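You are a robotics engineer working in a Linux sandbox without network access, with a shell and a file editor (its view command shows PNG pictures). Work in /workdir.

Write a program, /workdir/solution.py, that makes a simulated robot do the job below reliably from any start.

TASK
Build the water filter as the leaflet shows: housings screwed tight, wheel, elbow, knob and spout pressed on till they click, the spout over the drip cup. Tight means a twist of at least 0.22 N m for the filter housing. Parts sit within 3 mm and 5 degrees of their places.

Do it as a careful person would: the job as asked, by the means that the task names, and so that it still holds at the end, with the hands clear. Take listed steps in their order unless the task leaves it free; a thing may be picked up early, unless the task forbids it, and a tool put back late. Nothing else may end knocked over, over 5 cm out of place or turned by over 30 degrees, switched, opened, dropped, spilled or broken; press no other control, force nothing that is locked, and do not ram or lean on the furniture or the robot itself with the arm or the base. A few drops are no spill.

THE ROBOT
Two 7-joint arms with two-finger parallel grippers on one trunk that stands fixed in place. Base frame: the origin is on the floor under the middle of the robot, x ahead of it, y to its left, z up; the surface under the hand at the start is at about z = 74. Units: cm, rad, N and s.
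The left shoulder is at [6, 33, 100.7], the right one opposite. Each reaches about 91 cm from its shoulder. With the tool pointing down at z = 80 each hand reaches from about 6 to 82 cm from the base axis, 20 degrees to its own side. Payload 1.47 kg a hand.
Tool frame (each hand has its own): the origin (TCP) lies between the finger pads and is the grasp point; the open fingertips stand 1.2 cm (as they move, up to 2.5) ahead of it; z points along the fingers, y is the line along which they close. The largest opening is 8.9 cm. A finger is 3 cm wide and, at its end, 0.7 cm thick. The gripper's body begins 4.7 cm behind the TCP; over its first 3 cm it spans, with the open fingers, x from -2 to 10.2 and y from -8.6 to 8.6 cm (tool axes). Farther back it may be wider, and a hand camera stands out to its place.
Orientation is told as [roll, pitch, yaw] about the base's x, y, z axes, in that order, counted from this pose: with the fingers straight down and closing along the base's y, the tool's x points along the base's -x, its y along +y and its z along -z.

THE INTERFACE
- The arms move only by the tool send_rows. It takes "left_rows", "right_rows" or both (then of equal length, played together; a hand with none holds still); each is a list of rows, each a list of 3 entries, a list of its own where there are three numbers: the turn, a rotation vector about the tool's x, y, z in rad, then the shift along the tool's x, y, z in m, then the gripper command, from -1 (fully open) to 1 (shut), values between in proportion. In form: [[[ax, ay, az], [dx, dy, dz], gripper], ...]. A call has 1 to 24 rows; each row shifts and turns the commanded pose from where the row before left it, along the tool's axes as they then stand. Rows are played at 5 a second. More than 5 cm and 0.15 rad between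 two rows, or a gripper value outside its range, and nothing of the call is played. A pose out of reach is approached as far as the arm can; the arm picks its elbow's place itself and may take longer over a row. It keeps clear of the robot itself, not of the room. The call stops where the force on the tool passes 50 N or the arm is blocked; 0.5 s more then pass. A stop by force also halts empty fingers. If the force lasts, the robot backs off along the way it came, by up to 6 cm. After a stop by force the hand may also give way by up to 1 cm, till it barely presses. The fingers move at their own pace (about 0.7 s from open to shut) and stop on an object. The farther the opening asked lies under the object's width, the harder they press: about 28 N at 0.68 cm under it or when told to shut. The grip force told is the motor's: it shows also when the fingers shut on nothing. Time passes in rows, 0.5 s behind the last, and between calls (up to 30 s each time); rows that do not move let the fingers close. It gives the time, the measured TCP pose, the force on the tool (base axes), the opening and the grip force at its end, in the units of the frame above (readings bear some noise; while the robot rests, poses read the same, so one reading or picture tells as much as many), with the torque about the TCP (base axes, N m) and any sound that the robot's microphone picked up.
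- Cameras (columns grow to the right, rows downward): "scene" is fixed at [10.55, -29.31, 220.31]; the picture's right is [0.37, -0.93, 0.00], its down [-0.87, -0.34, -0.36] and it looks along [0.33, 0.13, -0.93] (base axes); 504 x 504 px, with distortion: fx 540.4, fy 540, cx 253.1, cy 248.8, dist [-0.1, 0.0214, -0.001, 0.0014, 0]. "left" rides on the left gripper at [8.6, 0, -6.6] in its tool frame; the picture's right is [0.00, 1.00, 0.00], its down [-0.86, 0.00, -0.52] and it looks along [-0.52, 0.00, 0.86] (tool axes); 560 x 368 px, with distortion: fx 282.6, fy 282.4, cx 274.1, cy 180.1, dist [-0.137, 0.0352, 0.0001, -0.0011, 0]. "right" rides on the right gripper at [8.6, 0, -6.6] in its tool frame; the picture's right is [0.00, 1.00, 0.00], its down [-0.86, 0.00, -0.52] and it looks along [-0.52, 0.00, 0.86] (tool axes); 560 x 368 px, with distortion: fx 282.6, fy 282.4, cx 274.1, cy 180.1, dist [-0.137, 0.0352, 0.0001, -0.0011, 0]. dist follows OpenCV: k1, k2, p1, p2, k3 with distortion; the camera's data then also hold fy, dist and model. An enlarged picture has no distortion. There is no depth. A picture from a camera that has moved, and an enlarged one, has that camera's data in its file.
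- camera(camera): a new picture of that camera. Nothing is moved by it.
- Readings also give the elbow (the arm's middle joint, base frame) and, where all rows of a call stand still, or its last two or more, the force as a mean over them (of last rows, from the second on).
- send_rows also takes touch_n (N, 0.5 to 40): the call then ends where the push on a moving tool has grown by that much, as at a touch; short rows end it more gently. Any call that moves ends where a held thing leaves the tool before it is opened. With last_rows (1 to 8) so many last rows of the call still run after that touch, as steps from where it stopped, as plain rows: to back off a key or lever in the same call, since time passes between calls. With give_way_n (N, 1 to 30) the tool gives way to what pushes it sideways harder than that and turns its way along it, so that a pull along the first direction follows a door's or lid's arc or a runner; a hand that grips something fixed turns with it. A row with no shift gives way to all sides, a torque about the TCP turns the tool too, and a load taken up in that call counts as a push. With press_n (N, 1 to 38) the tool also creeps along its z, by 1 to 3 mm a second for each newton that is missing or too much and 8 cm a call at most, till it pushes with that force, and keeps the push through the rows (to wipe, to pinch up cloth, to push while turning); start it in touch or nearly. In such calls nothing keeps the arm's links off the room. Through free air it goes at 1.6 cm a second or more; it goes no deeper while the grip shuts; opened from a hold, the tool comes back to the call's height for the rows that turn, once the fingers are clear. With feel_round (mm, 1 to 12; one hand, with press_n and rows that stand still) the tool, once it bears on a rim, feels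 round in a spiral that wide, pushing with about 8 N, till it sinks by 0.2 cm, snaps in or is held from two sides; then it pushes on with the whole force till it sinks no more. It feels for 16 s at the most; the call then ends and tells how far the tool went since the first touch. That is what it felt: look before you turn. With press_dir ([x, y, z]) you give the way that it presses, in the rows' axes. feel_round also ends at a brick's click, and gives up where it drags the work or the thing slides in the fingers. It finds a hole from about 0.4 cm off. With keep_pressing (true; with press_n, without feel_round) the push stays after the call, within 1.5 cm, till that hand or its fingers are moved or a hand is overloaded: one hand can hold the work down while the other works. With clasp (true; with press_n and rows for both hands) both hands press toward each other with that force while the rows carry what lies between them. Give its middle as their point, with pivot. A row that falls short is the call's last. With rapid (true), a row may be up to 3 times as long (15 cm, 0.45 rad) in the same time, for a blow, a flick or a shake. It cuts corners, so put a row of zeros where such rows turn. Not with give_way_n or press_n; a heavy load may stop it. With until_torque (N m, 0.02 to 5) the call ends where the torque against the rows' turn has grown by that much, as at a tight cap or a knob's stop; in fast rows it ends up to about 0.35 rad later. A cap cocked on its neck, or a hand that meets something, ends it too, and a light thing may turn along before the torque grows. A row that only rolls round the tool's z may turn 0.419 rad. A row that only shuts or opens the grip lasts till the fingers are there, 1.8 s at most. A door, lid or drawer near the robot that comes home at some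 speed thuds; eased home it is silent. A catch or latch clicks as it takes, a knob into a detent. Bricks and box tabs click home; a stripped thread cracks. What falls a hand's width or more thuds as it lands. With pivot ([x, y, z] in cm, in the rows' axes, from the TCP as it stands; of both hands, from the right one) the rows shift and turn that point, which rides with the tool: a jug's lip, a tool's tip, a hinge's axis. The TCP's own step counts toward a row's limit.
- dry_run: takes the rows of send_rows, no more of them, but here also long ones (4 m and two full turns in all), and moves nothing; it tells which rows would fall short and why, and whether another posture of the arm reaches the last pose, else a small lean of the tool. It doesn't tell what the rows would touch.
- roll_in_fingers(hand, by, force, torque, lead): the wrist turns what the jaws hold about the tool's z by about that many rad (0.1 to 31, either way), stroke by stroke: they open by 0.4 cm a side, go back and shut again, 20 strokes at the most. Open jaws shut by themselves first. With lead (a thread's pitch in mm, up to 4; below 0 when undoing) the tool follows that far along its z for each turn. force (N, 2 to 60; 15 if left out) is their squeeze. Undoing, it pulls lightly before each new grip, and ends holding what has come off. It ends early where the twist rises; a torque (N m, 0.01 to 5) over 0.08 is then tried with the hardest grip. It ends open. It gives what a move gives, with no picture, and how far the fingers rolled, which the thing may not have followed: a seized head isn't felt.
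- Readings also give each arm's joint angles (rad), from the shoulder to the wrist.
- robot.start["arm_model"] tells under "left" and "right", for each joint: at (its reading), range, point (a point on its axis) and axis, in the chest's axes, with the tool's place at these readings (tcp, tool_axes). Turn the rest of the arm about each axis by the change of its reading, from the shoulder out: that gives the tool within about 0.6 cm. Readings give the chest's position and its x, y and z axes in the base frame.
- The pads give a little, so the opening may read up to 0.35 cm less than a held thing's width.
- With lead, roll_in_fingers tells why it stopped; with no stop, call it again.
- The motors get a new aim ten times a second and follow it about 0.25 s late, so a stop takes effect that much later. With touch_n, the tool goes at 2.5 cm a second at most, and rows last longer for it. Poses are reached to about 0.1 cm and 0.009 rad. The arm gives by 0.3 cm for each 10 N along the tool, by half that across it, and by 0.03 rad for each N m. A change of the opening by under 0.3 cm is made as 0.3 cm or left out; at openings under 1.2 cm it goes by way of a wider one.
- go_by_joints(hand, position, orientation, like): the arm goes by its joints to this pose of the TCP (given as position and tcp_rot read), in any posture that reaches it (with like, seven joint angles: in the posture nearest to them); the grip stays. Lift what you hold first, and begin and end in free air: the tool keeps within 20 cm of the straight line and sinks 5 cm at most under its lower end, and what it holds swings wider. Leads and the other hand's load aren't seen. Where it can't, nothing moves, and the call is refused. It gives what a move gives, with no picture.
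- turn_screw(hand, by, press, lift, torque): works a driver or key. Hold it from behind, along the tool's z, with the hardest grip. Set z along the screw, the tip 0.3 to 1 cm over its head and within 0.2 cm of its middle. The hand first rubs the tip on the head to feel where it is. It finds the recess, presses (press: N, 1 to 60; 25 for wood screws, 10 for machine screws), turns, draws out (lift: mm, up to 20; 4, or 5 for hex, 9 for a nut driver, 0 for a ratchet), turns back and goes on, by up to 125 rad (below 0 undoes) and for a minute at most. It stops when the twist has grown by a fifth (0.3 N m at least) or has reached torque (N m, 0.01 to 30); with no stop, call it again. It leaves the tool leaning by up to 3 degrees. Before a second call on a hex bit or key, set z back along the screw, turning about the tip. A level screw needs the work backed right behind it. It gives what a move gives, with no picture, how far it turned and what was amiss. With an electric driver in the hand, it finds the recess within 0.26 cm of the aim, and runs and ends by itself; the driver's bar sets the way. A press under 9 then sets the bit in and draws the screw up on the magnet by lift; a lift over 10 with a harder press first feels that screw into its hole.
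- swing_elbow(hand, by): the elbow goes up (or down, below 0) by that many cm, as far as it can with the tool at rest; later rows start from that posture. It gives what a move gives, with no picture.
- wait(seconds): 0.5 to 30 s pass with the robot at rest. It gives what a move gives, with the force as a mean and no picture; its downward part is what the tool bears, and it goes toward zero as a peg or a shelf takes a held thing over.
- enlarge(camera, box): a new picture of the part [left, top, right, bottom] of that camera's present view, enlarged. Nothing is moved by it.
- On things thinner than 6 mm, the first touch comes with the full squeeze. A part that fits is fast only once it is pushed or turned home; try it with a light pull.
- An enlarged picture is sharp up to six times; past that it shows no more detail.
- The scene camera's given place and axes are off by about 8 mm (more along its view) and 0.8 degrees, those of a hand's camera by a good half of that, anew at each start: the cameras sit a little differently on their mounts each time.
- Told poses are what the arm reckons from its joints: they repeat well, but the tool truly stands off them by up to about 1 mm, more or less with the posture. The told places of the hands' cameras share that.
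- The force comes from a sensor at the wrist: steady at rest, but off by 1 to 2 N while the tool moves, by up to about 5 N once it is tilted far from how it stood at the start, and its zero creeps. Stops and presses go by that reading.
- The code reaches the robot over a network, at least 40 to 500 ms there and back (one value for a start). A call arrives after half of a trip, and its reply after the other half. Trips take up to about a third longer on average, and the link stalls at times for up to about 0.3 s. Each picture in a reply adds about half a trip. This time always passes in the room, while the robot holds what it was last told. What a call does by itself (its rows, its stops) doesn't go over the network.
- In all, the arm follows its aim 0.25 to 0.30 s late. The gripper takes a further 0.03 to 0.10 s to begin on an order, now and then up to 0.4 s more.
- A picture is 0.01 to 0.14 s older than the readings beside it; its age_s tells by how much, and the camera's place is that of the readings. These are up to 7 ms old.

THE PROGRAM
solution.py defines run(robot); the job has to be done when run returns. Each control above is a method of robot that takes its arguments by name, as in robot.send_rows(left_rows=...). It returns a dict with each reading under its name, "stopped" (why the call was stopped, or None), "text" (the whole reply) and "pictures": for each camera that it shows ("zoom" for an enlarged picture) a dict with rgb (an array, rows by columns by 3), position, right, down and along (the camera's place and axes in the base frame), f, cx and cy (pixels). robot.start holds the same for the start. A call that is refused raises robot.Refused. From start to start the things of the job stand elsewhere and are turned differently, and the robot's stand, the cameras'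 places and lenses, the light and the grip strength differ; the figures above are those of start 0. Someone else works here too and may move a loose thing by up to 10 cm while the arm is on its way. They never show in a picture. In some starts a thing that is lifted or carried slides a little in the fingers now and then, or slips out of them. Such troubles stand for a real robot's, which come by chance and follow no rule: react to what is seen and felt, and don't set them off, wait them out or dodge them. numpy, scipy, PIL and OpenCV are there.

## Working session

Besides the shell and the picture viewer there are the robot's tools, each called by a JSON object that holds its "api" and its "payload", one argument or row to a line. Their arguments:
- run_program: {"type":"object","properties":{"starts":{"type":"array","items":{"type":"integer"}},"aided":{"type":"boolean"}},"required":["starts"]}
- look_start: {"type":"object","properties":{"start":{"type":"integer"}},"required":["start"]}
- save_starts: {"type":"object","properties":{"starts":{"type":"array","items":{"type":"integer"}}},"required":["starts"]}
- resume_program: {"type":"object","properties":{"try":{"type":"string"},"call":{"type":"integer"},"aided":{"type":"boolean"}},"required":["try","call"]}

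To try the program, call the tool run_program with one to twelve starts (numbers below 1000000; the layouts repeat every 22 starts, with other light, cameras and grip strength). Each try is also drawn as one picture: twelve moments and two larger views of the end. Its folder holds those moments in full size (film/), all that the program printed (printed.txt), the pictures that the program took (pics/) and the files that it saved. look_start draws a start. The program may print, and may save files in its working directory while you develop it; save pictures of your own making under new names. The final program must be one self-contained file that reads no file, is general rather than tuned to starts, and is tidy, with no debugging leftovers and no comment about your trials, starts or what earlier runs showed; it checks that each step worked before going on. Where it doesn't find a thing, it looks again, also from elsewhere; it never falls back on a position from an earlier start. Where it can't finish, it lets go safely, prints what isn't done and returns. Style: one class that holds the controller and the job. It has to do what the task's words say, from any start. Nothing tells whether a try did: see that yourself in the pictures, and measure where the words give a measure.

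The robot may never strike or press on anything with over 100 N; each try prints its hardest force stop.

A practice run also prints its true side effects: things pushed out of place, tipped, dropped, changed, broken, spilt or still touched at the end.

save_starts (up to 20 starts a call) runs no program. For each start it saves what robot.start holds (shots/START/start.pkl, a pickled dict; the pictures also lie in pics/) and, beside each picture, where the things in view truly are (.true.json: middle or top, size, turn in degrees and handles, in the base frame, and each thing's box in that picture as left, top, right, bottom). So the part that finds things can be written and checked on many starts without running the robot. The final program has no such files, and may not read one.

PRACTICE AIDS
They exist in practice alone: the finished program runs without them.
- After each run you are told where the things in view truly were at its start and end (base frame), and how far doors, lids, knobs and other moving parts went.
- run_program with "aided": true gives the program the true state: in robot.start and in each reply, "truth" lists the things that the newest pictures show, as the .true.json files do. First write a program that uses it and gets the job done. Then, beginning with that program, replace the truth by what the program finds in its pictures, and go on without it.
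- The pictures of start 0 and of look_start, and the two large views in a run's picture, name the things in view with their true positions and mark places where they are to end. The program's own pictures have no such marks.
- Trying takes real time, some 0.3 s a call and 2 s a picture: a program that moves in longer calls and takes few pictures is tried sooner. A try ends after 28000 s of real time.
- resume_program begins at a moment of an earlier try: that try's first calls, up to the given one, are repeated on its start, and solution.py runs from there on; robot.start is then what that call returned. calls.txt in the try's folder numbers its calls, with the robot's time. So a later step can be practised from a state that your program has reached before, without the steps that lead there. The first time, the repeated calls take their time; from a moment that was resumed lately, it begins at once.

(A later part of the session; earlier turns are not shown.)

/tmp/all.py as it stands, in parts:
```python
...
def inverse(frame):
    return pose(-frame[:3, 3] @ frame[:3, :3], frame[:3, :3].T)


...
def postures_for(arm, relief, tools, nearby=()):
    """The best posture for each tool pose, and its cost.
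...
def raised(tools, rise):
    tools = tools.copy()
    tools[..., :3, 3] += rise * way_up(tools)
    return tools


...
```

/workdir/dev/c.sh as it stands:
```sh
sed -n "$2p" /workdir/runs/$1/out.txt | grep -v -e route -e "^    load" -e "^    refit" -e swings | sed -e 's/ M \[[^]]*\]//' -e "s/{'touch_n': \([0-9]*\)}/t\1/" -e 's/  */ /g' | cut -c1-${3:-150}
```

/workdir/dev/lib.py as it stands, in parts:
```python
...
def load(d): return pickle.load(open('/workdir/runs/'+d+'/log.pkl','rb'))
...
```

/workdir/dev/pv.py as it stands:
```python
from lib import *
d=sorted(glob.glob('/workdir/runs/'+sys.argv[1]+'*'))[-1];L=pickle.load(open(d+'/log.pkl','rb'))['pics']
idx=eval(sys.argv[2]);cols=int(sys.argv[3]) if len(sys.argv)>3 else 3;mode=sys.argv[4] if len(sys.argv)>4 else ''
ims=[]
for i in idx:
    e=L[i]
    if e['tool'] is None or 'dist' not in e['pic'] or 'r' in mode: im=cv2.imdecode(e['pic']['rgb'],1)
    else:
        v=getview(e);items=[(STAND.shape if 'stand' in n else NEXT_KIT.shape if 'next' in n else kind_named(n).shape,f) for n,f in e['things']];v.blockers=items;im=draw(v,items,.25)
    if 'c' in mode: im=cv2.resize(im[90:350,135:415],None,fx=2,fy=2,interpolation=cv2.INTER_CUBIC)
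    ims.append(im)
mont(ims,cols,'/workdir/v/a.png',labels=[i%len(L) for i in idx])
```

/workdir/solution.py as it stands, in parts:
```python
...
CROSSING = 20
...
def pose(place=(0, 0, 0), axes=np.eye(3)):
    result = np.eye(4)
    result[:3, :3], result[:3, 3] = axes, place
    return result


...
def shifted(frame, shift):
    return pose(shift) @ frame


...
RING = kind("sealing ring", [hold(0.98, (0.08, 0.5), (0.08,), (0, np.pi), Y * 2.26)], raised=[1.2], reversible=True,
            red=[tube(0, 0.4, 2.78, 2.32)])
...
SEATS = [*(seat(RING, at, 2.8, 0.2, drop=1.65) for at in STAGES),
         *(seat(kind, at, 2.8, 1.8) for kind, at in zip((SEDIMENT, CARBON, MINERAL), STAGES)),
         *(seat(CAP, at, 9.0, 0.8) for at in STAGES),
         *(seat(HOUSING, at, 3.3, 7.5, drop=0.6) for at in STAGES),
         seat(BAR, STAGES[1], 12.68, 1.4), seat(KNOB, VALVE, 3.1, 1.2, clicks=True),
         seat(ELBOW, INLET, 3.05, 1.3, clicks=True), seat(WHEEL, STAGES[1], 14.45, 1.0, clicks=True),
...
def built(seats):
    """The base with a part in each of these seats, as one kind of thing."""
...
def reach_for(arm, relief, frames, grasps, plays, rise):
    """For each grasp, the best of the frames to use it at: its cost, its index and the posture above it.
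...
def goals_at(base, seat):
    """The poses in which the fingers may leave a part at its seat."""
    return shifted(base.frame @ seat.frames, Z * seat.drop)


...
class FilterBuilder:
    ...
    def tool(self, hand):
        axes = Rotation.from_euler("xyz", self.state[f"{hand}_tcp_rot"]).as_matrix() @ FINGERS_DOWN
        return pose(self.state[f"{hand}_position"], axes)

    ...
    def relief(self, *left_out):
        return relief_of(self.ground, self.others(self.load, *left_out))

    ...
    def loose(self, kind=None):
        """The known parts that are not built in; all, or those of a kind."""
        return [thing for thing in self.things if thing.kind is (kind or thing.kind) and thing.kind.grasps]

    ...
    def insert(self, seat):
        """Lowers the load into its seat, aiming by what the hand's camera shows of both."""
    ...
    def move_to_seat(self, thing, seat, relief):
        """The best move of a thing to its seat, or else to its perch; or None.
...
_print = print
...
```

View /workdir/v/a.png

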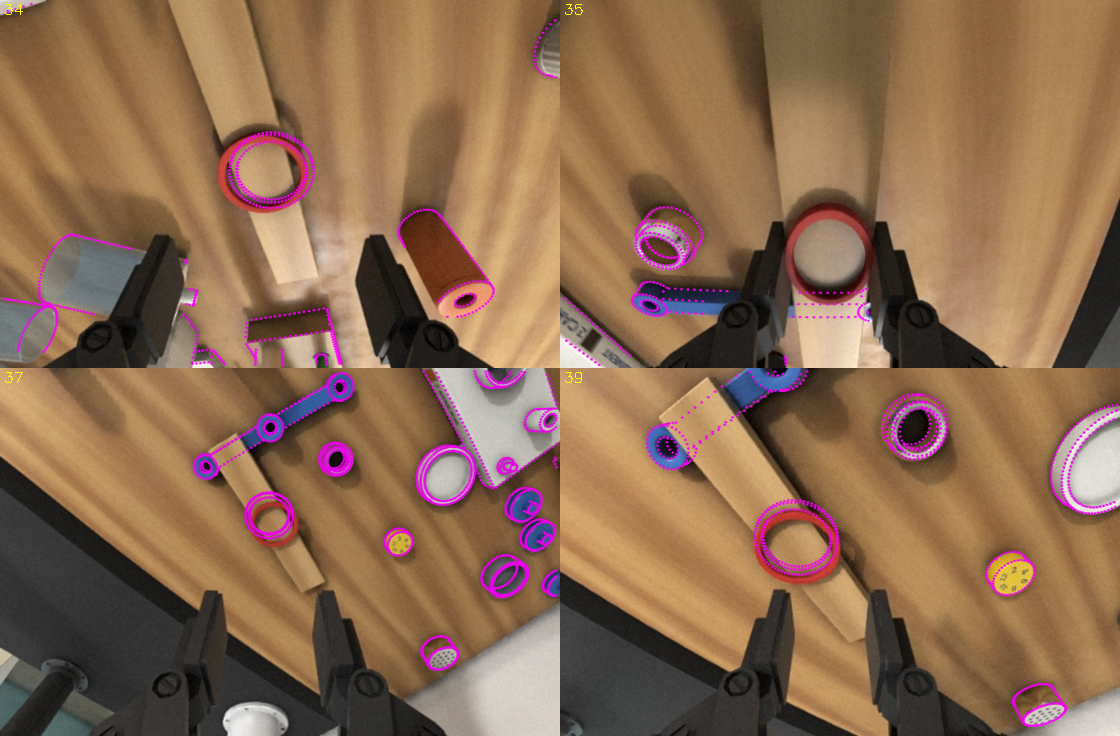

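```bash
cd /workdir; sed -n '/^def best_views/,/^def square/p;/^def find(/,/^def overlaps/p' src/c_vision.py; sed -n '/^def reach_for/,/^def best_move/p' src/d_planning.py; sh dev/c.sh 045_start95 203,240; echo; sh dev/c.sh 045_start94 203,222; echo ;  sh dev/c.sh 045_start94 595,665
```

```text
def best_views(views, frame, kind, count=3):
    """The views that show most of a thing, from nearest and from unlike sides."""
    points = carry(frame, kind.shape.skin[:30])
    sights = np.array([view.told[:3, 3] for view in views]) - points[0]
    worth = np.array([unblocked(view, points).mean() ** 2 for view in views]) / np.linalg.norm(sights, axis=1)
    chosen = []
    while len(chosen) < count and worth.max() > 0:
        chosen.append(views[worth.argmax()])
        worth *= (np.linalg.norm(unit(sights) - unit(sights[worth.argmax()]), axis=1) / 0.6).clip(0, 1) ** 0.7
    return chosen


def square(size):
def find(views, maps_at, kind, count, allowed, tumbled=False):
    """The likely places of things of a kind, the surest first; the search ends once count are sure."""
    tried, taken = [], ~allowed
    for cell, frames in proposals(maps_at, kind, kind.rests + kind.raised + kind.tumbles * tumbled, allowed):
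        if taken[cell]:
            continue
        tried.append(thing_at(kind, *settled(views, kind, frames, 1.25)))
        if tried[-1].score > SURE:
            taken = taken | footprints(tried[-1:], 1.2)
        if sum(thing.score > SURE for thing in tried) == count or len(tried) == 25:
            break
    return sorted((thing for thing in tried if thing.score > LIKELY), key=lambda thing: -thing.score)


def overlaps(thing, things):
def reach_for(arm, relief, frames, grasps, plays, rise):
    """For each grasp, the best of the frames to use it at: its cost, its index and the posture above it.

    The jaws are to have room when open by each of the plays; by a third one only if that can be.
    """
    tools = np.array([frames @ grasp.tool for grasp in grasps])
    costs = BLOCKED * ~within_reach(arm, tools) + 1.5 * (1 + tools[..., 2, 2]) + 3 * np.abs(tools[..., 2, 1])
    for grasp, row, there in zip(grasps, costs, tools):
        for play, worst in zip(plays, (BLOCKED, BLOCKED, 3.0)):
            live, fingers_at = row < BLOCKED, hand_points(min(grasp.width + play, WIDEST))[:-len(BODY_POINTS)]
            row[live] += crowding(relief, spread(there[live], fingers_at), (worst, 0.8, 0.3, 0.1))
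        row += crowding(relief, spread(raised(there, 1.5), LINE_OF_SIGHT), (2.5, 0, 0, 0))
        for share in (0, 0.4, 1):
            live = (row < BLOCKED) & ((share == 0) | (np.abs(there[:, 2, 1]) > 0.1))
            row[live] += crowding(relief, spread(raised(there[live], share * rise), BODY_POINTS), (0, BLOCKED, 3, 0.7), 0.5)
    live, joints = costs < BLOCKED, np.zeros((*costs.shape, 7))
    if live.any():
        joints[live], strain = postures_for(arm, relief, raised(tools[live], rise), [tools[live]])
        costs[live] += strain
    best = costs.argmin(1)
    return costs.min(1), best, joints[np.arange(len(grasps)), best]


def cheapest(moves):
    return min(filter(None, moves), key=lambda move: move.cost, default=None)


def best_move(arms, thing, here, goals=None, there=None, rise=HOVER, choice=None):
111 go_b l p [65.75 -2.28 90.15] F [-0.3 0.2 -0.2] g 1.47 0.0 
112 pic 31 left
 PLACED sealing ring [-2.54 0.75 2.49] tilt 1.8 yaw 105.0 0.58
 TRUE [-2.55 0.66 3. ] z [2.8 3.3] tilt 0 yaw 139.0
 SEATED sealing ring
113 send r p [ 31. -35.49 101.68] F [-0.2 0. 0.1] g 8.88 0.0 
 CHECKPOINT sealing ring call 113 t 224.1 /workdir/ck/66_-2_90_31_-35_102_224.gz
 TAKE sealing ring left cost 1.2 lean 0 w 0.98 [50.98 24.47 75.2 ]
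114 send l p [65.76 -2.25 90.1 ] F [-0.5 0.3 -0.3] g 3.39 0.1 
115 go_b l p [60.57 3.5 96.05] F [-0.1 -0.2 -0.2] g 3.39 0.1 
116 go_b l p [50.34 26.71 84.74] F [0.1 0. 0.3] g 3.39 0.0 
117 pic 32 left
118 send l t12 p [50.43 26.63 81.27] F [-0.1 0.1 -0.1] g 3.39 0.0 
119 send l t6 p [50.31 26.82 77.77] F [-0.3 0.1 -0.1] g 3.39 0.1 
120 send l p [50.3 26.83 77.76] F [-0.2 0.2 -0.2] g 0.96 27.9 
121 send l t15 p [50.34 26.77 84.84] F [-0.3 0.2 -0.2] g 0.96 27.3 
 FAILURE the sealing ring cannot be brought to its place
122 send l t15 p [50.32 26.76 88.8 ] F [-0.2 0.2 -0.1] g 0.96 27.5 
123 go_b l p [51.95 13.35 79.91] F [-0.1 0. -0.1] g 0.0 22.9 stopped (left hand): the held thing left the tool
124 send l p [51.97 13.38 79.92] F [-0.3 -0.1 -0.1] g 1.8 0.1 
125 send l t15 p [51.92 13.41 86.97] F [-0.5 0.2 -0.1] g 1.8 0.0 
126 go_b l p [50.35 21.79 98.35] F [-0.2 0.2 -0.4] g 1.8 0.1 
127 pic 33 left
128 go_b l p [50.31 16.87 96.54] F [-0.6 0.5 -0.4] g 1.8 0.1 
129 pic 34 left
130 go_b l p [60.24 26.82 96.48] F [-0.3 0.3 -0.2] g 1.8 0.0 
131 pic 35 left

 PLUCK sealing ring 7.4
 TAKE sealing ring left cost 7.4 lean 0 w 5.6 [51.23 30.15 74. ]
108 send l p [63.67 -4.41 89.53] F [ 0. 0.3 -0.1] g 7.94 0.1 
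109 go_b l p [51.22 30.22 83.39] F [0.1 0.2 0. ] g 7.94 0.1 
110 pic 31 left
111 send l t12 p [51.91 29.9 79.8 ] F [0. 0.4 0.2] g 7.94 0.1 
112 send l t6 p [51.83 29.97 76.38] F [ 0.1 0.3 -0.1] g 7.94 0.1 
113 send l p [51.92 29.99 76.53] F [-0.5 0.3 2.4] g 3.61 25.8 
114 send l t15 p [51.98 30. 83.4 ] F [-0.1 0.4 -0.6] g 3.61 25.0 
115 go_b l p [38.94 15.01 79.74] F [-0.1 0.2 -0.6] g 3.61 25.5 
116 pic 32 left
117 send l t8 p [38.85 14.86 77.03] F [ 0. 0.4 -0.6] g 3.61 25.4 
118 send l t5 p [38.87 14.87 76.52] F [0.1 0.3 0.2] g 3.61 25.2 stopped in row 5 (left hand): TOUCH
 height [ 0.09 -0.02 0.3 ]

 PLACED filter housing [-10.6 0.42 3.26] tilt 2.5 yaw 0.0 0.63
 TRUE [-10.8 0.55 8.7 ] z [ 3.3 14.1] tilt 0 yaw 171.0
 SEATED filter housing
306 send r p [ 31. -35.46 101.6 ] F [-0.2 0.5 0.1] g 3.76 0.1 
 CHECKPOINT filter housing call 306 t 635.6 /workdir/ck/65_8_94_31_-35_102_636.gz
 TAKE filter housing left cost 3.6 lean 30 w 5.5 [38.92 3.74 76.75]
307 send l p [65.45 7.51 93.84] F [0.3 0.2 0. ] g 7.87 0.0 
308 go_b l p [48.36 5.21 90.9 ] F [0.5 0.2 0.3] g 7.87 0.1 
309 go_b l p [48.34 5.22 84.83] F [0.6 0.4 0. ] g 7.87 0.0 
310 pic 74 left
311 send l t12 p [48.28 5.24 81.4 ] F [0.3 0.3 0. ] g 7.87 0.0 
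312 send l t6 p [48.25 5.19 77.76] F [0. 0.2 0.2] g 7.87 0.1 
313 send l p [48.25 5.2 77.77] F [0.2 0.4 0.1] g 0.0 20.8 
 FAILURE the fingers did not close on the filter housing
314 send l p [48.25 5.2 77.77] F [0. 0.3 0.2] g 6.31 0.1 
315 send l t15 p [48.21 5.16 84.79] F [ 0.2 0.3 -0.1] g 6.31 0.0 
316 go_b l p [51.79 8.83 98.35] F [ 0.3 0.6 -0.1] g 6.31 0.1 
317 pic 75 left
318 go_b l p [55.29 12.2 96.6 ] F [0.2 0.4 0. ] g 6.31 0.0 
319 pic 76 left
320 go_b l p [55.22 -1.9 96.61] F [ 0.3 0.5 -0.2] g 6.31 0.0 
321 pic 77 left
 FALLEN filter housing [35.54 1.55 76.75] tilt 90.0 0.66 flat True reach 14
 TRUE ([35.6, 1.6, 76.7], 90) ([89.5, 27.2, 76.7], 90) ([65.4, 7.4, 82.7], 0)
 found filter housing (30.4 0.3 76.8) up 0.0 s 0.65
322 go_b l p [40.53 1.62 91.46] F [0.1 0.3 0.1] g 6.31 0.0 
323 pic 78 left
324 go_b l p [39.53 -2.52 91.25] F [0. 0.4 0. ] g 6.31 0.1 
325 pic 79 left
 FALLEN filter housing [35.55 1.54 76.75] tilt 90.0 0.69 flat True reach 3
 TRUE ([89.5, 27.2, 76.7], 90) ([65.4, 7.4, 82.7], 0) ([35.6, 1.6, 76.7], 90)
 TAKE filter housing left cost 3.1 lean 45 w 5.5 [30.41 0.36 76.75]
326 send l p [39.53 -2.52 91.24] F [0. 0.5 0. ] g 7.9 0.0 
327 go_b l p [39.98 2.58 84.96] F [ 0.3 0.5 -0.1] g 7.9 0.1 
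328 pic 80 left
329 send l t12 p [39.81 2.6 81.49] F [0.3 0.4 0.2] g 7.9 0.0 
330 send l t6 p [39.89 2.57 77.88] F [ 0.3 0.4 -0.1] g 7.9 0.1 
331 send l p [39.92 2.63 77.88] F [ 0.3 0.3 -0.1] g 5.36 25.3 
332 send l t15 p [39.99 2.56 84.88] F [ 0. 0.2 -0.8] g 5.28 26.1 
333 go_b l p [ 65.84 0.14 103.99] F [ 0.4 0.3 -0.9] g 5.28 25.3 
334 go_b l p [65.76 0.13 97.91] F [ 0.1 0.3 -0.8] g 5.28 26.0 
335 pic 81 left
 FAILURE the base is not where it should be
336 send l t15 p [ 65.77 0.11 101.92] F [ 0. 0.2 -1.1] g 5.28 25.8 
```

```bash
cd /workdir; sed -n '604,607p;652,664p' runs/045_start94/out.txt | cut -c1-150; sh dev/c.sh 045_start94 664,760 120 | grep -v -e " pic " -e go_b; cd dev; python pv.py 045_start94 "[74,80,81,82]" 2
```

```text
309 go_b l  p [48.34  5.22 84.83] F [0.6 0.4 0. ] M [-0.05  0.06  0.01] g 7.87 0.0 
310 pic 74 left
    refit filter housing [-0.09  0.04  0.  ] 0.75
311 send l {'touch_n': 12} p [48.28  5.24 81.4 ] F [0.3 0.3 0. ] M [-0.04  0.04  0.  ] g 7.87 0.0 
    load [-0.03  0.03  0.01] [-0. -0. -0.] -0.02
    load [-0.48  0.03  0.43] [-0.    0.01 -0.  ] -0.06
    load [-1.42 -0.01 -1.39] [ 0.  -0.2  0. ] -0.1
    load [-0.59  0.01 -0.68] [-0.   -0.11 -0.  ] -0.06
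    load [ 0.73 -0.    0.58] [0.  0.1 0. ] -0.19
    load [ 1.59 -0.01  1.08] [0.  0.2 0. ] -0.18
    load [-0.99 -0.01  1.07] [-0.    0.02 -0.  ] -0.1
    load [-1.56 -0.01  1.43] [-0.   -0.01 -0.  ] -0.16
    load [1.28 0.12 0.8 ] [-0.01 -0.01 -0.01] -0.01
    load [1.83 0.07 1.4 ] [-0.01 -0.   -0.01] 0.26
    refit base [-0.03 -0.01  0.  ] 0.37
    FAILURE the base is not where it should be
336 send l {'touch_n': 15} p [ 65.77   0.11 101.92] F [ 0.   0.2 -1.1] M [ 0.03 -0.01  0.  ] g 5.28 25.8 
336 send l t15 p [ 65.77 0.11 101.92] F [ 0. 0.2 -1.1] g 5.28 25.8 
342 send l t8 p [41.12 4.14 80.1 ] F [-0.3 -0.1 0.4] g 5.28 25.2 
343 send l t5 p [41.17 4.01 79.6 ] F [0.3 0.1 0. ] g 5.24 24.8 stopped in row 5 (left hand): TOUCH
 height [0.04 0.01 0.29]
344 send l p [41.17 4.01 79.59] F [ 0.2 0.3 -0.2] g 7.94 0.1 
345 send l t6 p [41.06 4.03 86.59] F [ 0.1 0.1 -0.2] g 7.94 0.2 
347 send l t15 p [41.03 4.02 93.58] F [ 0.3 0.1 -0.1] g 7.94 0.1 
 FALLEN elbow [65.78 -4.24 77.31] tilt 90.0 0.21 flat False reach 14
 TRUE ([76.2, -35.5, 74.8], 90)
 found elbow (76.1 -38.4 74.9) up 0.0 s 0.34
 FALLEN elbow [ 76.48 -37.44 75.56] tilt 77.0 0.46 flat False reach 3
 TRUE ([76.2, -35.5, 74.8], 90)
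Traceback (most recent call last):
 File "solution.py", line 2384, in run
 try: main(s)
 ~~~~^^^
 File "solution.py", line 2388, in main
 def main(s): s.work()
 ~~~~~~^^
 File "solution.py", line 2280, in work
 self.build()
 ~~~~~~~~~~^^
 File "solution.py", line 2372, in build
 if not s.resumed: return super().build()
 ~~~~~~~~~~~~~^^
 File "solution.py", line 2260, in build
 self.fill_seats()
 ~~~~~~~~~~~~~~~^^
 File "solution.py", line 2265, in fill_seats
 self.persist(self.advance)
 ~~~~~~~~~~~~^^^^^^^^^^^^^^
 File "solution.py", line 2244, in persist
 self.look_again(point, failure.suspect)
 ~~~~~~~~~~~~~~~^^^^^^^^^^^^^^^^^^^^^^^^
 File "solution.py", line 2376, in look_again
 super().look_again(point, suspect)
 ~~~~~~~~~~~~~~~~~~^^^^^^^^^^^^^^^^
 File "solution.py", line 1791, in look_again
 self.review(self.look_round(views))
 ^^^^^
NameError: name 'views' is not defined
 real 497 s, cpu 75 s, sim 757 s
```

View /workdir/v/a.png

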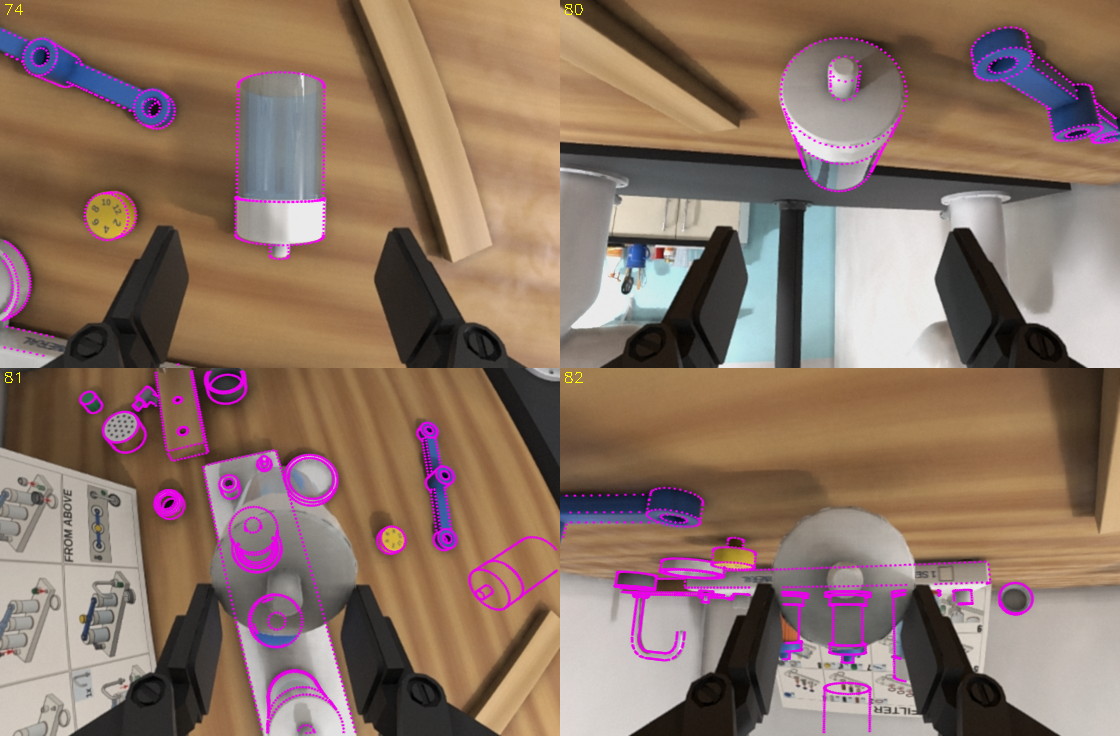

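```bash
cd /workdir; sed -n '1,/^def reach_for/p' src/d_planning.py | sed -n '/^def crowding/,$p' | head -150
```

```text
def crowding(relief, points, costs=(BLOCKED, 3.0, 1.0, 0.3), above=0.05):
    """For each set of points, the cost of the margins that it does not keep."""
    return (relief[cells_of(points)] + above > points[..., 2:]).any(-2) @ np.array(costs)


def trespass(arm, points):
    """For each set of points, whether it reaches to where the other arm is parked."""
    return ((points[..., 0] < 44.5) & (arm.side * points[..., 1] < -22) & (points[..., 2] > 94)).any(-1)


def postures_for(arm, relief, tools, nearby=()):
    """The best posture for each tool pose, and its cost.

    nearby holds lists of poses which the arm must also reach from there, by rows.
    """
    swivels = np.array([0.0, -0.6, 0.6])
    count = len(tools)
    tools, swivel = np.tile(tools, (len(swivels), 1, 1)), np.repeat(swivels, count)
    joints, reached = solve_joints(arm, tools, first_guess(arm, tools), swivel, 18)
    costs = np.where(reached, 0.4 * np.abs(swivel), BLOCKED)
    for others in (None, *nearby):
        live = np.flatnonzero(costs < BLOCKED)
        if not len(live):
            break
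        there = joints[live]
        if others is not None:
            there, reached = solve_joints(arm, others[live % count], there, rounds=6)
            costs[live] += BLOCKED * (~reached | (np.abs(there - joints[live]).max(1) > 0.9))
        strain = 4 * (np.abs(there[:, 3] - 1.7) - 0.95).clip(0) + 2 * (np.abs(there[:, 6]) - 2.6).clip(0)
        links = arm_points(arm, there)
        strain += crowding(relief, links, (BLOCKED, BLOCKED, 6, 2), 1.0) + 20 * trespass(arm, links)
        costs[live] += strain / (1 + len(nearby))
    best = costs.reshape(-1, count).argmin(0) * count + np.arange(count)
    return joints[best], np.where(costs[best] < BLOCKED / 4, costs[best], BLOCKED)


def reach_along(arm, relief, joints, tools, gap):
    """Through how many of a close row of tool poses the arm can go from a posture, and leave upward."""
    for count, tool in enumerate(tools):
        joints, reached = solve_joints(arm, np.array([tool, raised(tool, HOVER)]), joints, rounds=6)
        if (not reached.all() or crowding(relief, arm_points(arm, joints), (1, 1, 0, 0), 1.0).any()
                or crowding(relief, carry(tool, hand_points(gap)), (1, 1, 0, 0))):
            return count
    return len(tools)


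def parked(joints):
    """A folded posture in front of the arm's own shoulder."""
    return np.array([-0.1, -0.8, 0.0, 2.55, 0.0, 1.4, np.clip(joints[6], -2.6, 2.6)])


def ways_out(arm, joints):
    """Postures through which a move can leave or reach this one: higher, nearer the shoulder, or with the elbow upright."""
    tool, home = tools_at(arm, [joints, parked(joints)])
    inward = (home - tool)[:3, 3] * [1, 1, 0]
    tools = np.array([shifted(tool, Z * up + inward * share)
                      for up, share in ((6, 0), (14, 0), (6, 0.15), (14, 0.15), (22, 0.15), (14, 0.4), (24, 0.4))])
    postures, reached = solve_joints(arm, tools, joints, rounds=8)
    unswivelled = [joints * (1, 1, 0, 1, 1, 1, 1) - (0, lift, 0, 0, 0, 0, 0) for lift in (0.3, 0.6)]
    return [joints, *postures[reached], *unswivelled, parked(joints)]


def effort(first, second):
    return np.linalg.norm((second - first) * LEVERS, axis=-1)


def best_route(arm, relief, start, goal, carried):
    """The clearest and shortest list of postures from start to goal, after its cost."""
    @cache
    def cost_of(first, second):
        first, second = np.array(first), np.array(second)
        length = effort(first, second)
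        steps = np.linspace(first, second, int(length / 2.5) + 2)[1:]
        hand, links = spread(tools_at(arm, steps), carried), arm_points(arm, steps)
        costs = crowding(relief, hand, (BLOCKED, 60, 25, 10), 1.5) + crowding(relief, links, (BLOCKED, 200, 25, 5), 2.0)
        return (length > 0) * (length + 8 + costs.sum() + 60 * trespass(arm, np.hstack([hand, links])).sum())

    routes = [(start, a, b, goal) for a in ways_out(arm, start) for b in ways_out(arm, goal)]
    best = np.inf, None
    for length, index in sorted((effort(np.array(r[:-1]), np.array(r[1:])).sum(), i) for i, r in enumerate(routes)):
        if length > best[0]:
            break
        route = routes[index]
        cost = sum(cost_of(tuple(a), tuple(b)) for a, b in zip(route, route[1:]))
        if cost < best[0]:
            best = cost, route
    return best


# ---------------------------------------------------------------- choosing grasps

HOVER = 7.0


def way_up(tools):
    """The steepest way by which open jaws can leave what stands between them."""
    return unit(Z - tools[..., :3, 1] * tools[..., 2:3, 1])


def raised(tools, rise):
    tools = tools.copy()
    tools[..., :3, 3] += rise * way_up(tools)
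    return tools


def lifts_off(thing, tool, gap):
    """Whether jaws this wide open can rise from round a thing; only a bent one may be in their way."""
    return thing.kind.symmetry > 1 or all(
        clears(thing.kind.shape, inverse(thing.frame) @ raised(tool, rise), gap) for rise in (1.5, 3.5, 5.5))


def within_reach(arm, tools):
    """A quick test that rules out most tool poses that the arm cannot take."""
    wrists = tools[..., :3, 3] - 22 * tools[..., :3, 2]
    return ((np.abs(tools[..., 2, 1]) < 0.6) & (tools[..., 2, 2] < 0.1) & (arm.side * tools[..., 1, 3] > -CROSSING)
            & (np.linalg.norm(wrists - arm.shoulder, axis=-1) < 73))


def reach_for(arm, relief, frames, grasps, plays, rise):
```

```bash
cd /workdir; cat > dev/ckl.py <<'E'
import gzip,pickle,sys
sys.path.insert(0,'/workdir')
exec(open('/workdir/solution.py').read())
def ck(name):
    class R: start=pickle.load(open('/workdir/shots/0/start.pkl','rb'))
    s=FilterBuilder(R)
    class U(pickle.Unpickler):
        def persistent_load(p,k): return eval(k)
    vars(s).update(U(gzip.open('/workdir/ck/'+name+'.gz')).load());s.base.kind=built(s.filled);s.note=lambda *w:_print(*w)
    return s
E
cat > dev/t35.py <<'E'
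exec(open('/workdir/dev/ckl.py').read())
s=ck('66_-2_90_31_-35_102_224');t=s.loose(RING)[0];seat=SEATS[2]
m=s.move_to_seat(t,seat,s.relief(t));_print(m.cost,m.hand,(m.goal@m.grasp.tool)[:3,3],CROSSING)
for d in ((0,0,0),(.1,0,0),(-.1,0,0),(0,0,.1),(0,0,-.1)):
    g=SimpleNamespace(tool=m.grasp.tool@pose(d),width=.98)
    _print(d,reach_for(s.arms[m.hand],s.relief(t),shifted(goals_at(s.base,seat),.25*Z),[g],(0,.7),2.7)[0])
E
cd dev; python t35.py; sed -n '207,222p;255,264p' ../runs/045_start95/out.txt | cut -c1-150
```

```text
1.1636707963917698 left [63.99 -9.71 81.26] 20
(0, 0, 0) [1.06]
(0.1, 0, 0) [1.05]
(-0.1, 0, 0) [1.08]
(0, 0, 0.1) [1.05]
(0, 0, -0.1) [1.08]
    TRUE [-2.55  0.66  3.  ] z [2.8 3.3] tilt 0 yaw 139.0
    SEATED sealing ring
113 send r  p [ 31.   -35.49 101.68] F [-0.2  0.   0.1] M [-0.01 -0.02  0.  ] g 8.88 0.0 
    CHECKPOINT sealing ring call 113 t 224.1 /workdir/ck/66_-2_90_31_-35_102_224.gz
    TAKE sealing ring left cost 1.2 lean 0 w 0.98 [50.98 24.47 75.2 ]
114 send l  p [65.76 -2.25 90.1 ] F [-0.5  0.3 -0.3] M [-0.04 -0.07 -0.02] g 3.39 0.1 
    route left 92
115 go_b l  p [60.57  3.5  96.05] F [-0.1 -0.2 -0.2] M [ 0.04 -0.01 -0.01] g 3.39 0.1 
116 go_b l  p [50.34 26.71 84.74] F [0.1 0.  0.3] M [ 0.    0.01 -0.02] g 3.39 0.0 
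117 pic 32 left
    refit sealing ring [-0.04  0.07  0.  ] 0.9
118 send l {'touch_n': 12} p [50.43 26.63 81.27] F [-0.1  0.1 -0.1] M [-0.01 -0.02 -0.02] g 3.39 0.0 
119 send l {'touch_n': 6} p [50.31 26.82 77.77] F [-0.3  0.1 -0.1] M [-0.01 -0.06 -0.02] g 3.39 0.1 
120 send l  p [50.3  26.83 77.76] F [-0.2  0.2 -0.2] M [-0.03 -0.03 -0.02] g 0.96 27.9 
121 send l {'touch_n': 15} p [50.34 26.77 84.84] F [-0.3  0.2 -0.2] M [-0.03 -0.04 -0.02] g 0.96 27.3 
    FAILURE the sealing ring cannot be brought to its place
    route left 37
137 go_b l  p [50.63 12.75 83.56] F [-0.3 -0.1  0.2] M [ 0.03 -0.05 -0.02] g 3.39 0.1 
138 pic 38 left
    refit sealing ring [0.04 0.04 0.  ] 0.92
139 send l {'touch_n': 12} p [50.58 12.73 80.04] F [-0.3  0.1 -0.1] M [-0.02 -0.05 -0.02] g 3.39 0.1 
140 send l {'touch_n': 6} p [50.65 12.72 76.55] F [-0.3  0.2  0. ] M [-0.03 -0.04 -0.02] g 3.39 0.0 
141 send l  p [50.64 12.72 76.55] F [-0.2  0.4 -0.1] M [-0.06 -0.03 -0.02] g 0.99 27.9 
142 send l {'touch_n': 15} p [50.67 12.71 83.6 ] F [ 0.   0.1 -0.3] M [-0.01  0.   -0.03] g 0.99 27.8 
    FAILURE the sealing ring cannot be brought to its place
143 send l {'touch_n': 15} p [50.62 12.7  87.63] F [-0.1  0.1 -0.3] M [-0.02 -0.01 -0.03] g 0.99 28.0 
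```

```bash
cd /workdir; cat >> dev/t35.py <<'E'
L=pickle.load(open('/workdir/runs/045_start95/log.pkl','rb'))['pics']
tool=pose((50.3,26.83,77.76),L[32]['tool'][:3,:3]);f=shifted(m.frame,np.array([-.04,.07,0]))
ih=inverse(tool)@f;ih[1,3]=inverse(m.grasp.tool)[1,3];_print(inverse(ih),m.grasp.tool)
g=SimpleNamespace(tool=inverse(ih),width=.98);G=shifted(goals_at(s.base,seat),.25*Z);arm=s.arms['left'];R=s.relief(t)
for gg in (m.grasp,g):
    _print(np.array([reach_for(arm,R,G[i:i+1],[gg],(0,.7),2.7)[0][0] for i in range(24)]))
    T=G@gg.tool
    _print(postures_for(arm,R,raised(T,2.7),[T])[1])
E
cd dev; python t35.py
```

```text
1.1636707963917698 left [63.99 -9.71 81.26] 20
(0, 0, 0) [1.06]
(0.1, 0, 0) [1.05]
(-0.1, 0, 0) [1.08]
(0, 0, 0.1) [1.05]
(0, 0, -0.1) [1.08]
[[ 1.    0.   -0.   -0.02]
 [ 0.   -1.   -0.    2.27]
 [-0.    0.   -1.    2.56]
 [ 0.    0.    0.    1.  ]] [[ 1.   -0.    0.    0.  ]
 [-0.   -1.    0.    2.26]
 [ 0.    0.   -1.    2.56]
 [ 0.    0.    0.    1.  ]]
[1000.   1000.   1000.   1000.   1000.   1000.   1000.   1000.   1000.   1000.      1.06 1000.   1000.   1000.   1000.   1000.   1000.   1000.   1000.   1000.   1000.   1000.   1000.   1000.  ]
[1000.   1000.   1000.   1000.   1000.   1000.   1000.   1000.   1000.   1000.      1.06 1000.   1000.   1000.   1000.   1000.   1000.   1000.   1000.   1000.   1000.   1000.   1000.   1000.  ]
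[1000.01 1000.01 1000.01 1000.01 1000.01 1000.01 1000.01 1000.01 1000.01    1.03    0.9  1000.01 1000.01 1000.01 1000.01 1000.01 1000.01 1000.01 1000.01 1000.01 1000.01 1000.01 1000.01 1000.01]
[1000.   1000.   1000.   1000.   1000.   1000.   1000.   1000.   1000.      1.03    0.89 1000.   1000.   1000.   1000.   1000.   1000.   1000.   1000.   1000.   1000.   1000.   1000.   1000.  ]
```

```bash
cd /workdir; sh dev/c.sh 045_start89 '120,135p;218,228p;240,388' 130 | grep -v -e " pic " -e "go_b.*[0-9] $" | head -90
```

```text
66 send l p [ 30.94 35.6 101.62] F [ 0. -0.2 0.1] g 3.34 0.0 
71 send l t12 p [53.57 18.62 81.24] F [0. 0.1 0. ] g 3.34 0.2 
72 send l t6 p [53.6 18.61 77.75] F [ 0. -0.1 0. ] g 3.34 0.1 
73 send l p [53.6 18.61 77.77] F [-0.2 -0.1 0.1] g 0.95 28.0 
74 send l t15 p [53.58 18.67 82.88] F [ 0. -0.2 -0.1] g 0.0 23.0 stopped in row 4 (left hand): the held thing left the tool
 FAILURE the sealing ring did not come up
75 send l p [53.58 18.69 82.88] F [ 0.2 0. -0.2] g 1.79 0.1 
76 send l t15 p [53.57 18.66 89.89] F [-0.1 0. -0.2] g 1.79 0.0 
113 send l t12 p [54.47 30.88 81.24] F [-0.2 -0.2 0. ] g 3.38 0.1 
114 send l t6 p [54.37 30.83 77.82] F [-0.1 0. 0. ] g 3.38 0.1 
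115 send l p [54.37 30.84 77.85] F [-0.4 0.2 0.5] g 0.91 28.1 
116 send l t15 p [54.33 30.88 84.82] F [-0.1 -0.1 -0.5] g 0.91 28.1 
117 go_b l p [59.7 24.02 85.55] F [-1.6 -4.6 -0.4] g 0.0 22.5 stopped (left hand): the held thing left the tool
 FAILURE the left arm was stopped on its way
118 send l p [59.63 24.84 85.59] F [-0.1 -0.1 -0.1] g 1.79 0.1 
119 send l t15 p [59.68 24.85 92.58] F [-0.1 0.1 -0.3] g 1.79 0.0 
 FALLEN sealing ring [58.29 25.13 75.19] tilt 20.0 0.71 flat False reach 14
 TRUE ([58.3, 25.4, 75.2], 20) ([65.5, 2.2, 77.0], 0) ([55.5, 17.3, 75.4], 0)
 found sealing ring (58.3 25.1 75.2) up 1.0 s 0.63
 FALLEN sealing ring [58.31 25.14 75.28] tilt 20.0 0.81 flat False reach 3
 TRUE ([58.3, 25.4, 75.2], 20) ([65.5, 2.2, 77.0], 0) ([55.5, 17.3, 75.4], 0)
 TAKE sealing ring left cost 0.1 lean 0 w 0.98 [55.56 17.1 75.2 ]
130 send l p [61.06 22.33 87.74] F [ 0. 0.2 -0.1] g 3.38 0.2 
133 send l t12 p [56.97 15.63 81.22] F [-0.1 0.3 -0.4] g 3.38 0.1 
134 send l t6 p [56.98 15.7 77.8 ] F [-0.2 0.1 0. ] g 3.38 0.1 
135 send l p [56.97 15.7 77.79] F [ 0. 0.1 -0.1] g 0.95 27.9 
136 send l t15 p [56.97 15.68 84.76] F [-0.2 0. -0.3] g 0.95 27.5 
 off [ 0.18 0.03 -2.97]
139 send l t8 p [65.46 -3.66 81.63] F [0. 0. 0.] g 0.95 27.3 
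 off [-0.01 -0.09 -0.59]
141 send l t8 p [65.36 -3.74 81.61] F [-0.2 0. -0.2] g 0.95 28.0 
142 send l t5 p [65.44 -3.78 81.05] F [-0.3 -0.1 -0.2] g 0.95 27.9 
 height [ 0.01 -0.03 0.01]
143 send l p [65.45 -3.78 81.04] F [-0.2 -0.1 -0.1] g 1.44 0.1 
144 send l t6 p [65.4 -3.73 88.03] F [-0.2 0.1 -0.4] g 1.44 0.0 
 PLACED sealing ring [-2.61 0.67 2.78] tilt 9.0 yaw 30.2 0.46
 TRUE [-2.6 0.55 3. ] z [2.8 3.3] tilt 0 yaw 314.0
 SEATED sealing ring
148 send r p [ 30.96 -35.49 101.65] F [ 0.5 -0.2 -0.4] g 5.05 0.0 
 CHECKPOINT sealing ring call 148 t 290.3 /workdir/ck/65_-6_90_31_-35_102_290.gz
 STAGE sealing ring 1.6 [41. 19. 74.25]
 TAKE sealing ring left cost 1.5 lean 20 w 0.98 [58.24 25.14 75.09]
149 send l p [65.28 -5.55 90.13] F [-0.1 0. 0.2] g 3.46 0.0 
152 send l t12 p [59.03 23.15 81.14] F [0.3 0.3 0. ] g 3.46 0.1 
153 send l t6 p [59.09 23.06 77.5 ] F [0.1 0.1 0. ] g 3.46 0.1 
154 send l p [59.12 23.03 77.59] F [0.5 0. 0.7] g 0.0 22.2 
 FAILURE the fingers did not close on the sealing ring
155 send l p [59.09 23.03 77.55] F [ 0.2 0.1 -0.2] g 1.79 0.1 
156 send l t15 p [59.14 23.23 84.64] F [ 0.3 0.1 -0.2] g 1.79 0.1 
 SEATS sealing ring 0.14778849079034456
 SEATS sealing ring 0.1950386945108896
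 FALLEN sealing ring [56.35 25.26 75.4 ] tilt 0.0 0.81 flat True reach 14
 TRUE ([56.6, 25.5, 75.4], 0) ([65.5, 2.2, 77.0], 0) ([65.5, -5.9, 77.0], 0)
 found sealing ring (56.3 25.3 75.2) up 1.0 s 0.81
 FALLEN sealing ring [56.62 25.34 75.4 ] tilt 0.0 0.85 flat True reach 3
 TRUE ([56.6, 25.5, 75.4], 0) ([65.5, 2.2, 77.0], 0) ([65.5, -5.9, 77.0], 0)
Traceback (most recent call last):
 File "solution.py", line 2384, in run
 try: main(s)
 ~~~~^^^
 File "solution.py", line 2388, in main
 def main(s): s.work()
 ~~~~~~^^
 File "solution.py", line 2280, in work
 self.build()
 ~~~~~~~~~~^^
 File "solution.py", line 2372, in build
 if not s.resumed: return super().build()
 ~~~~~~~~~~~~~^^
 File "solution.py", line 2260, in build
 self.fill_seats()
 ~~~~~~~~~~~~~~~^^
 File "solution.py", line 2265, in fill_seats
 self.persist(self.advance)
 ~~~~~~~~~~~~^^^^^^^^^^^^^^
 File "solution.py", line 2244, in persist
 self.look_again(point, failure.suspect)
 ~~~~~~~~~~~~~~~^^^^^^^^^^^^^^^^^^^^^^^^
 File "solution.py", line 2376, in look_again
 super().look_again(point, suspect)
 ~~~~~~~~~~~~~~~~~~^^^^^^^^^^^^^^^^
 File "solution.py", line 1791, in look_again
 self.review(self.look_round(views))
 ^^^^^
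NameError: name 'views' is not defined
```

```bash
cd /workdir; sed -n '308,350p' runs/045_start89/out.txt | grep -e " pic " -e SEATS -e "refit base"; grep -h "SEATS" runs/045*/out.txt runs/03[56]*/out.txt | awk '{$NF=sprintf("%.2f",$NF); print}' | sort | uniq -c | awk '{printf "%s;", $0}'; cd dev; python pv.py 045_start89 "[-6,-5,-4,-3,-2,-1]" 3 c
```

```text
158 pic 45 left
160 pic 46 left
162 pic 47 left
    refit base [ 0.02 -0.54  0.  ] 0.67
    SEATS sealing ring 0.14778849079034456
164 pic 48 left
166 pic 49 left
    SEATS sealing ring 0.1950386945108896
168 pic 50 left
170 pic 51 left
      1 SEATS sealing ring 0.07;      1 SEATS sealing ring 0.12;      1 SEATS sealing ring 0.14;      2 SEATS sealing ring 0.15;      2 SEATS sealing ring 0.16;      2 SEATS sealing ring 0.20;      1 SEATS sealing ring 0.31;      2 SEATS sealing ring 0.33;      1 SEATS sealing ring 0.35;      1 SEATS sealing ring 0.37;      1 SEATS sealing ring 0.38;      1 SEATS sealing ring 0.40;
```

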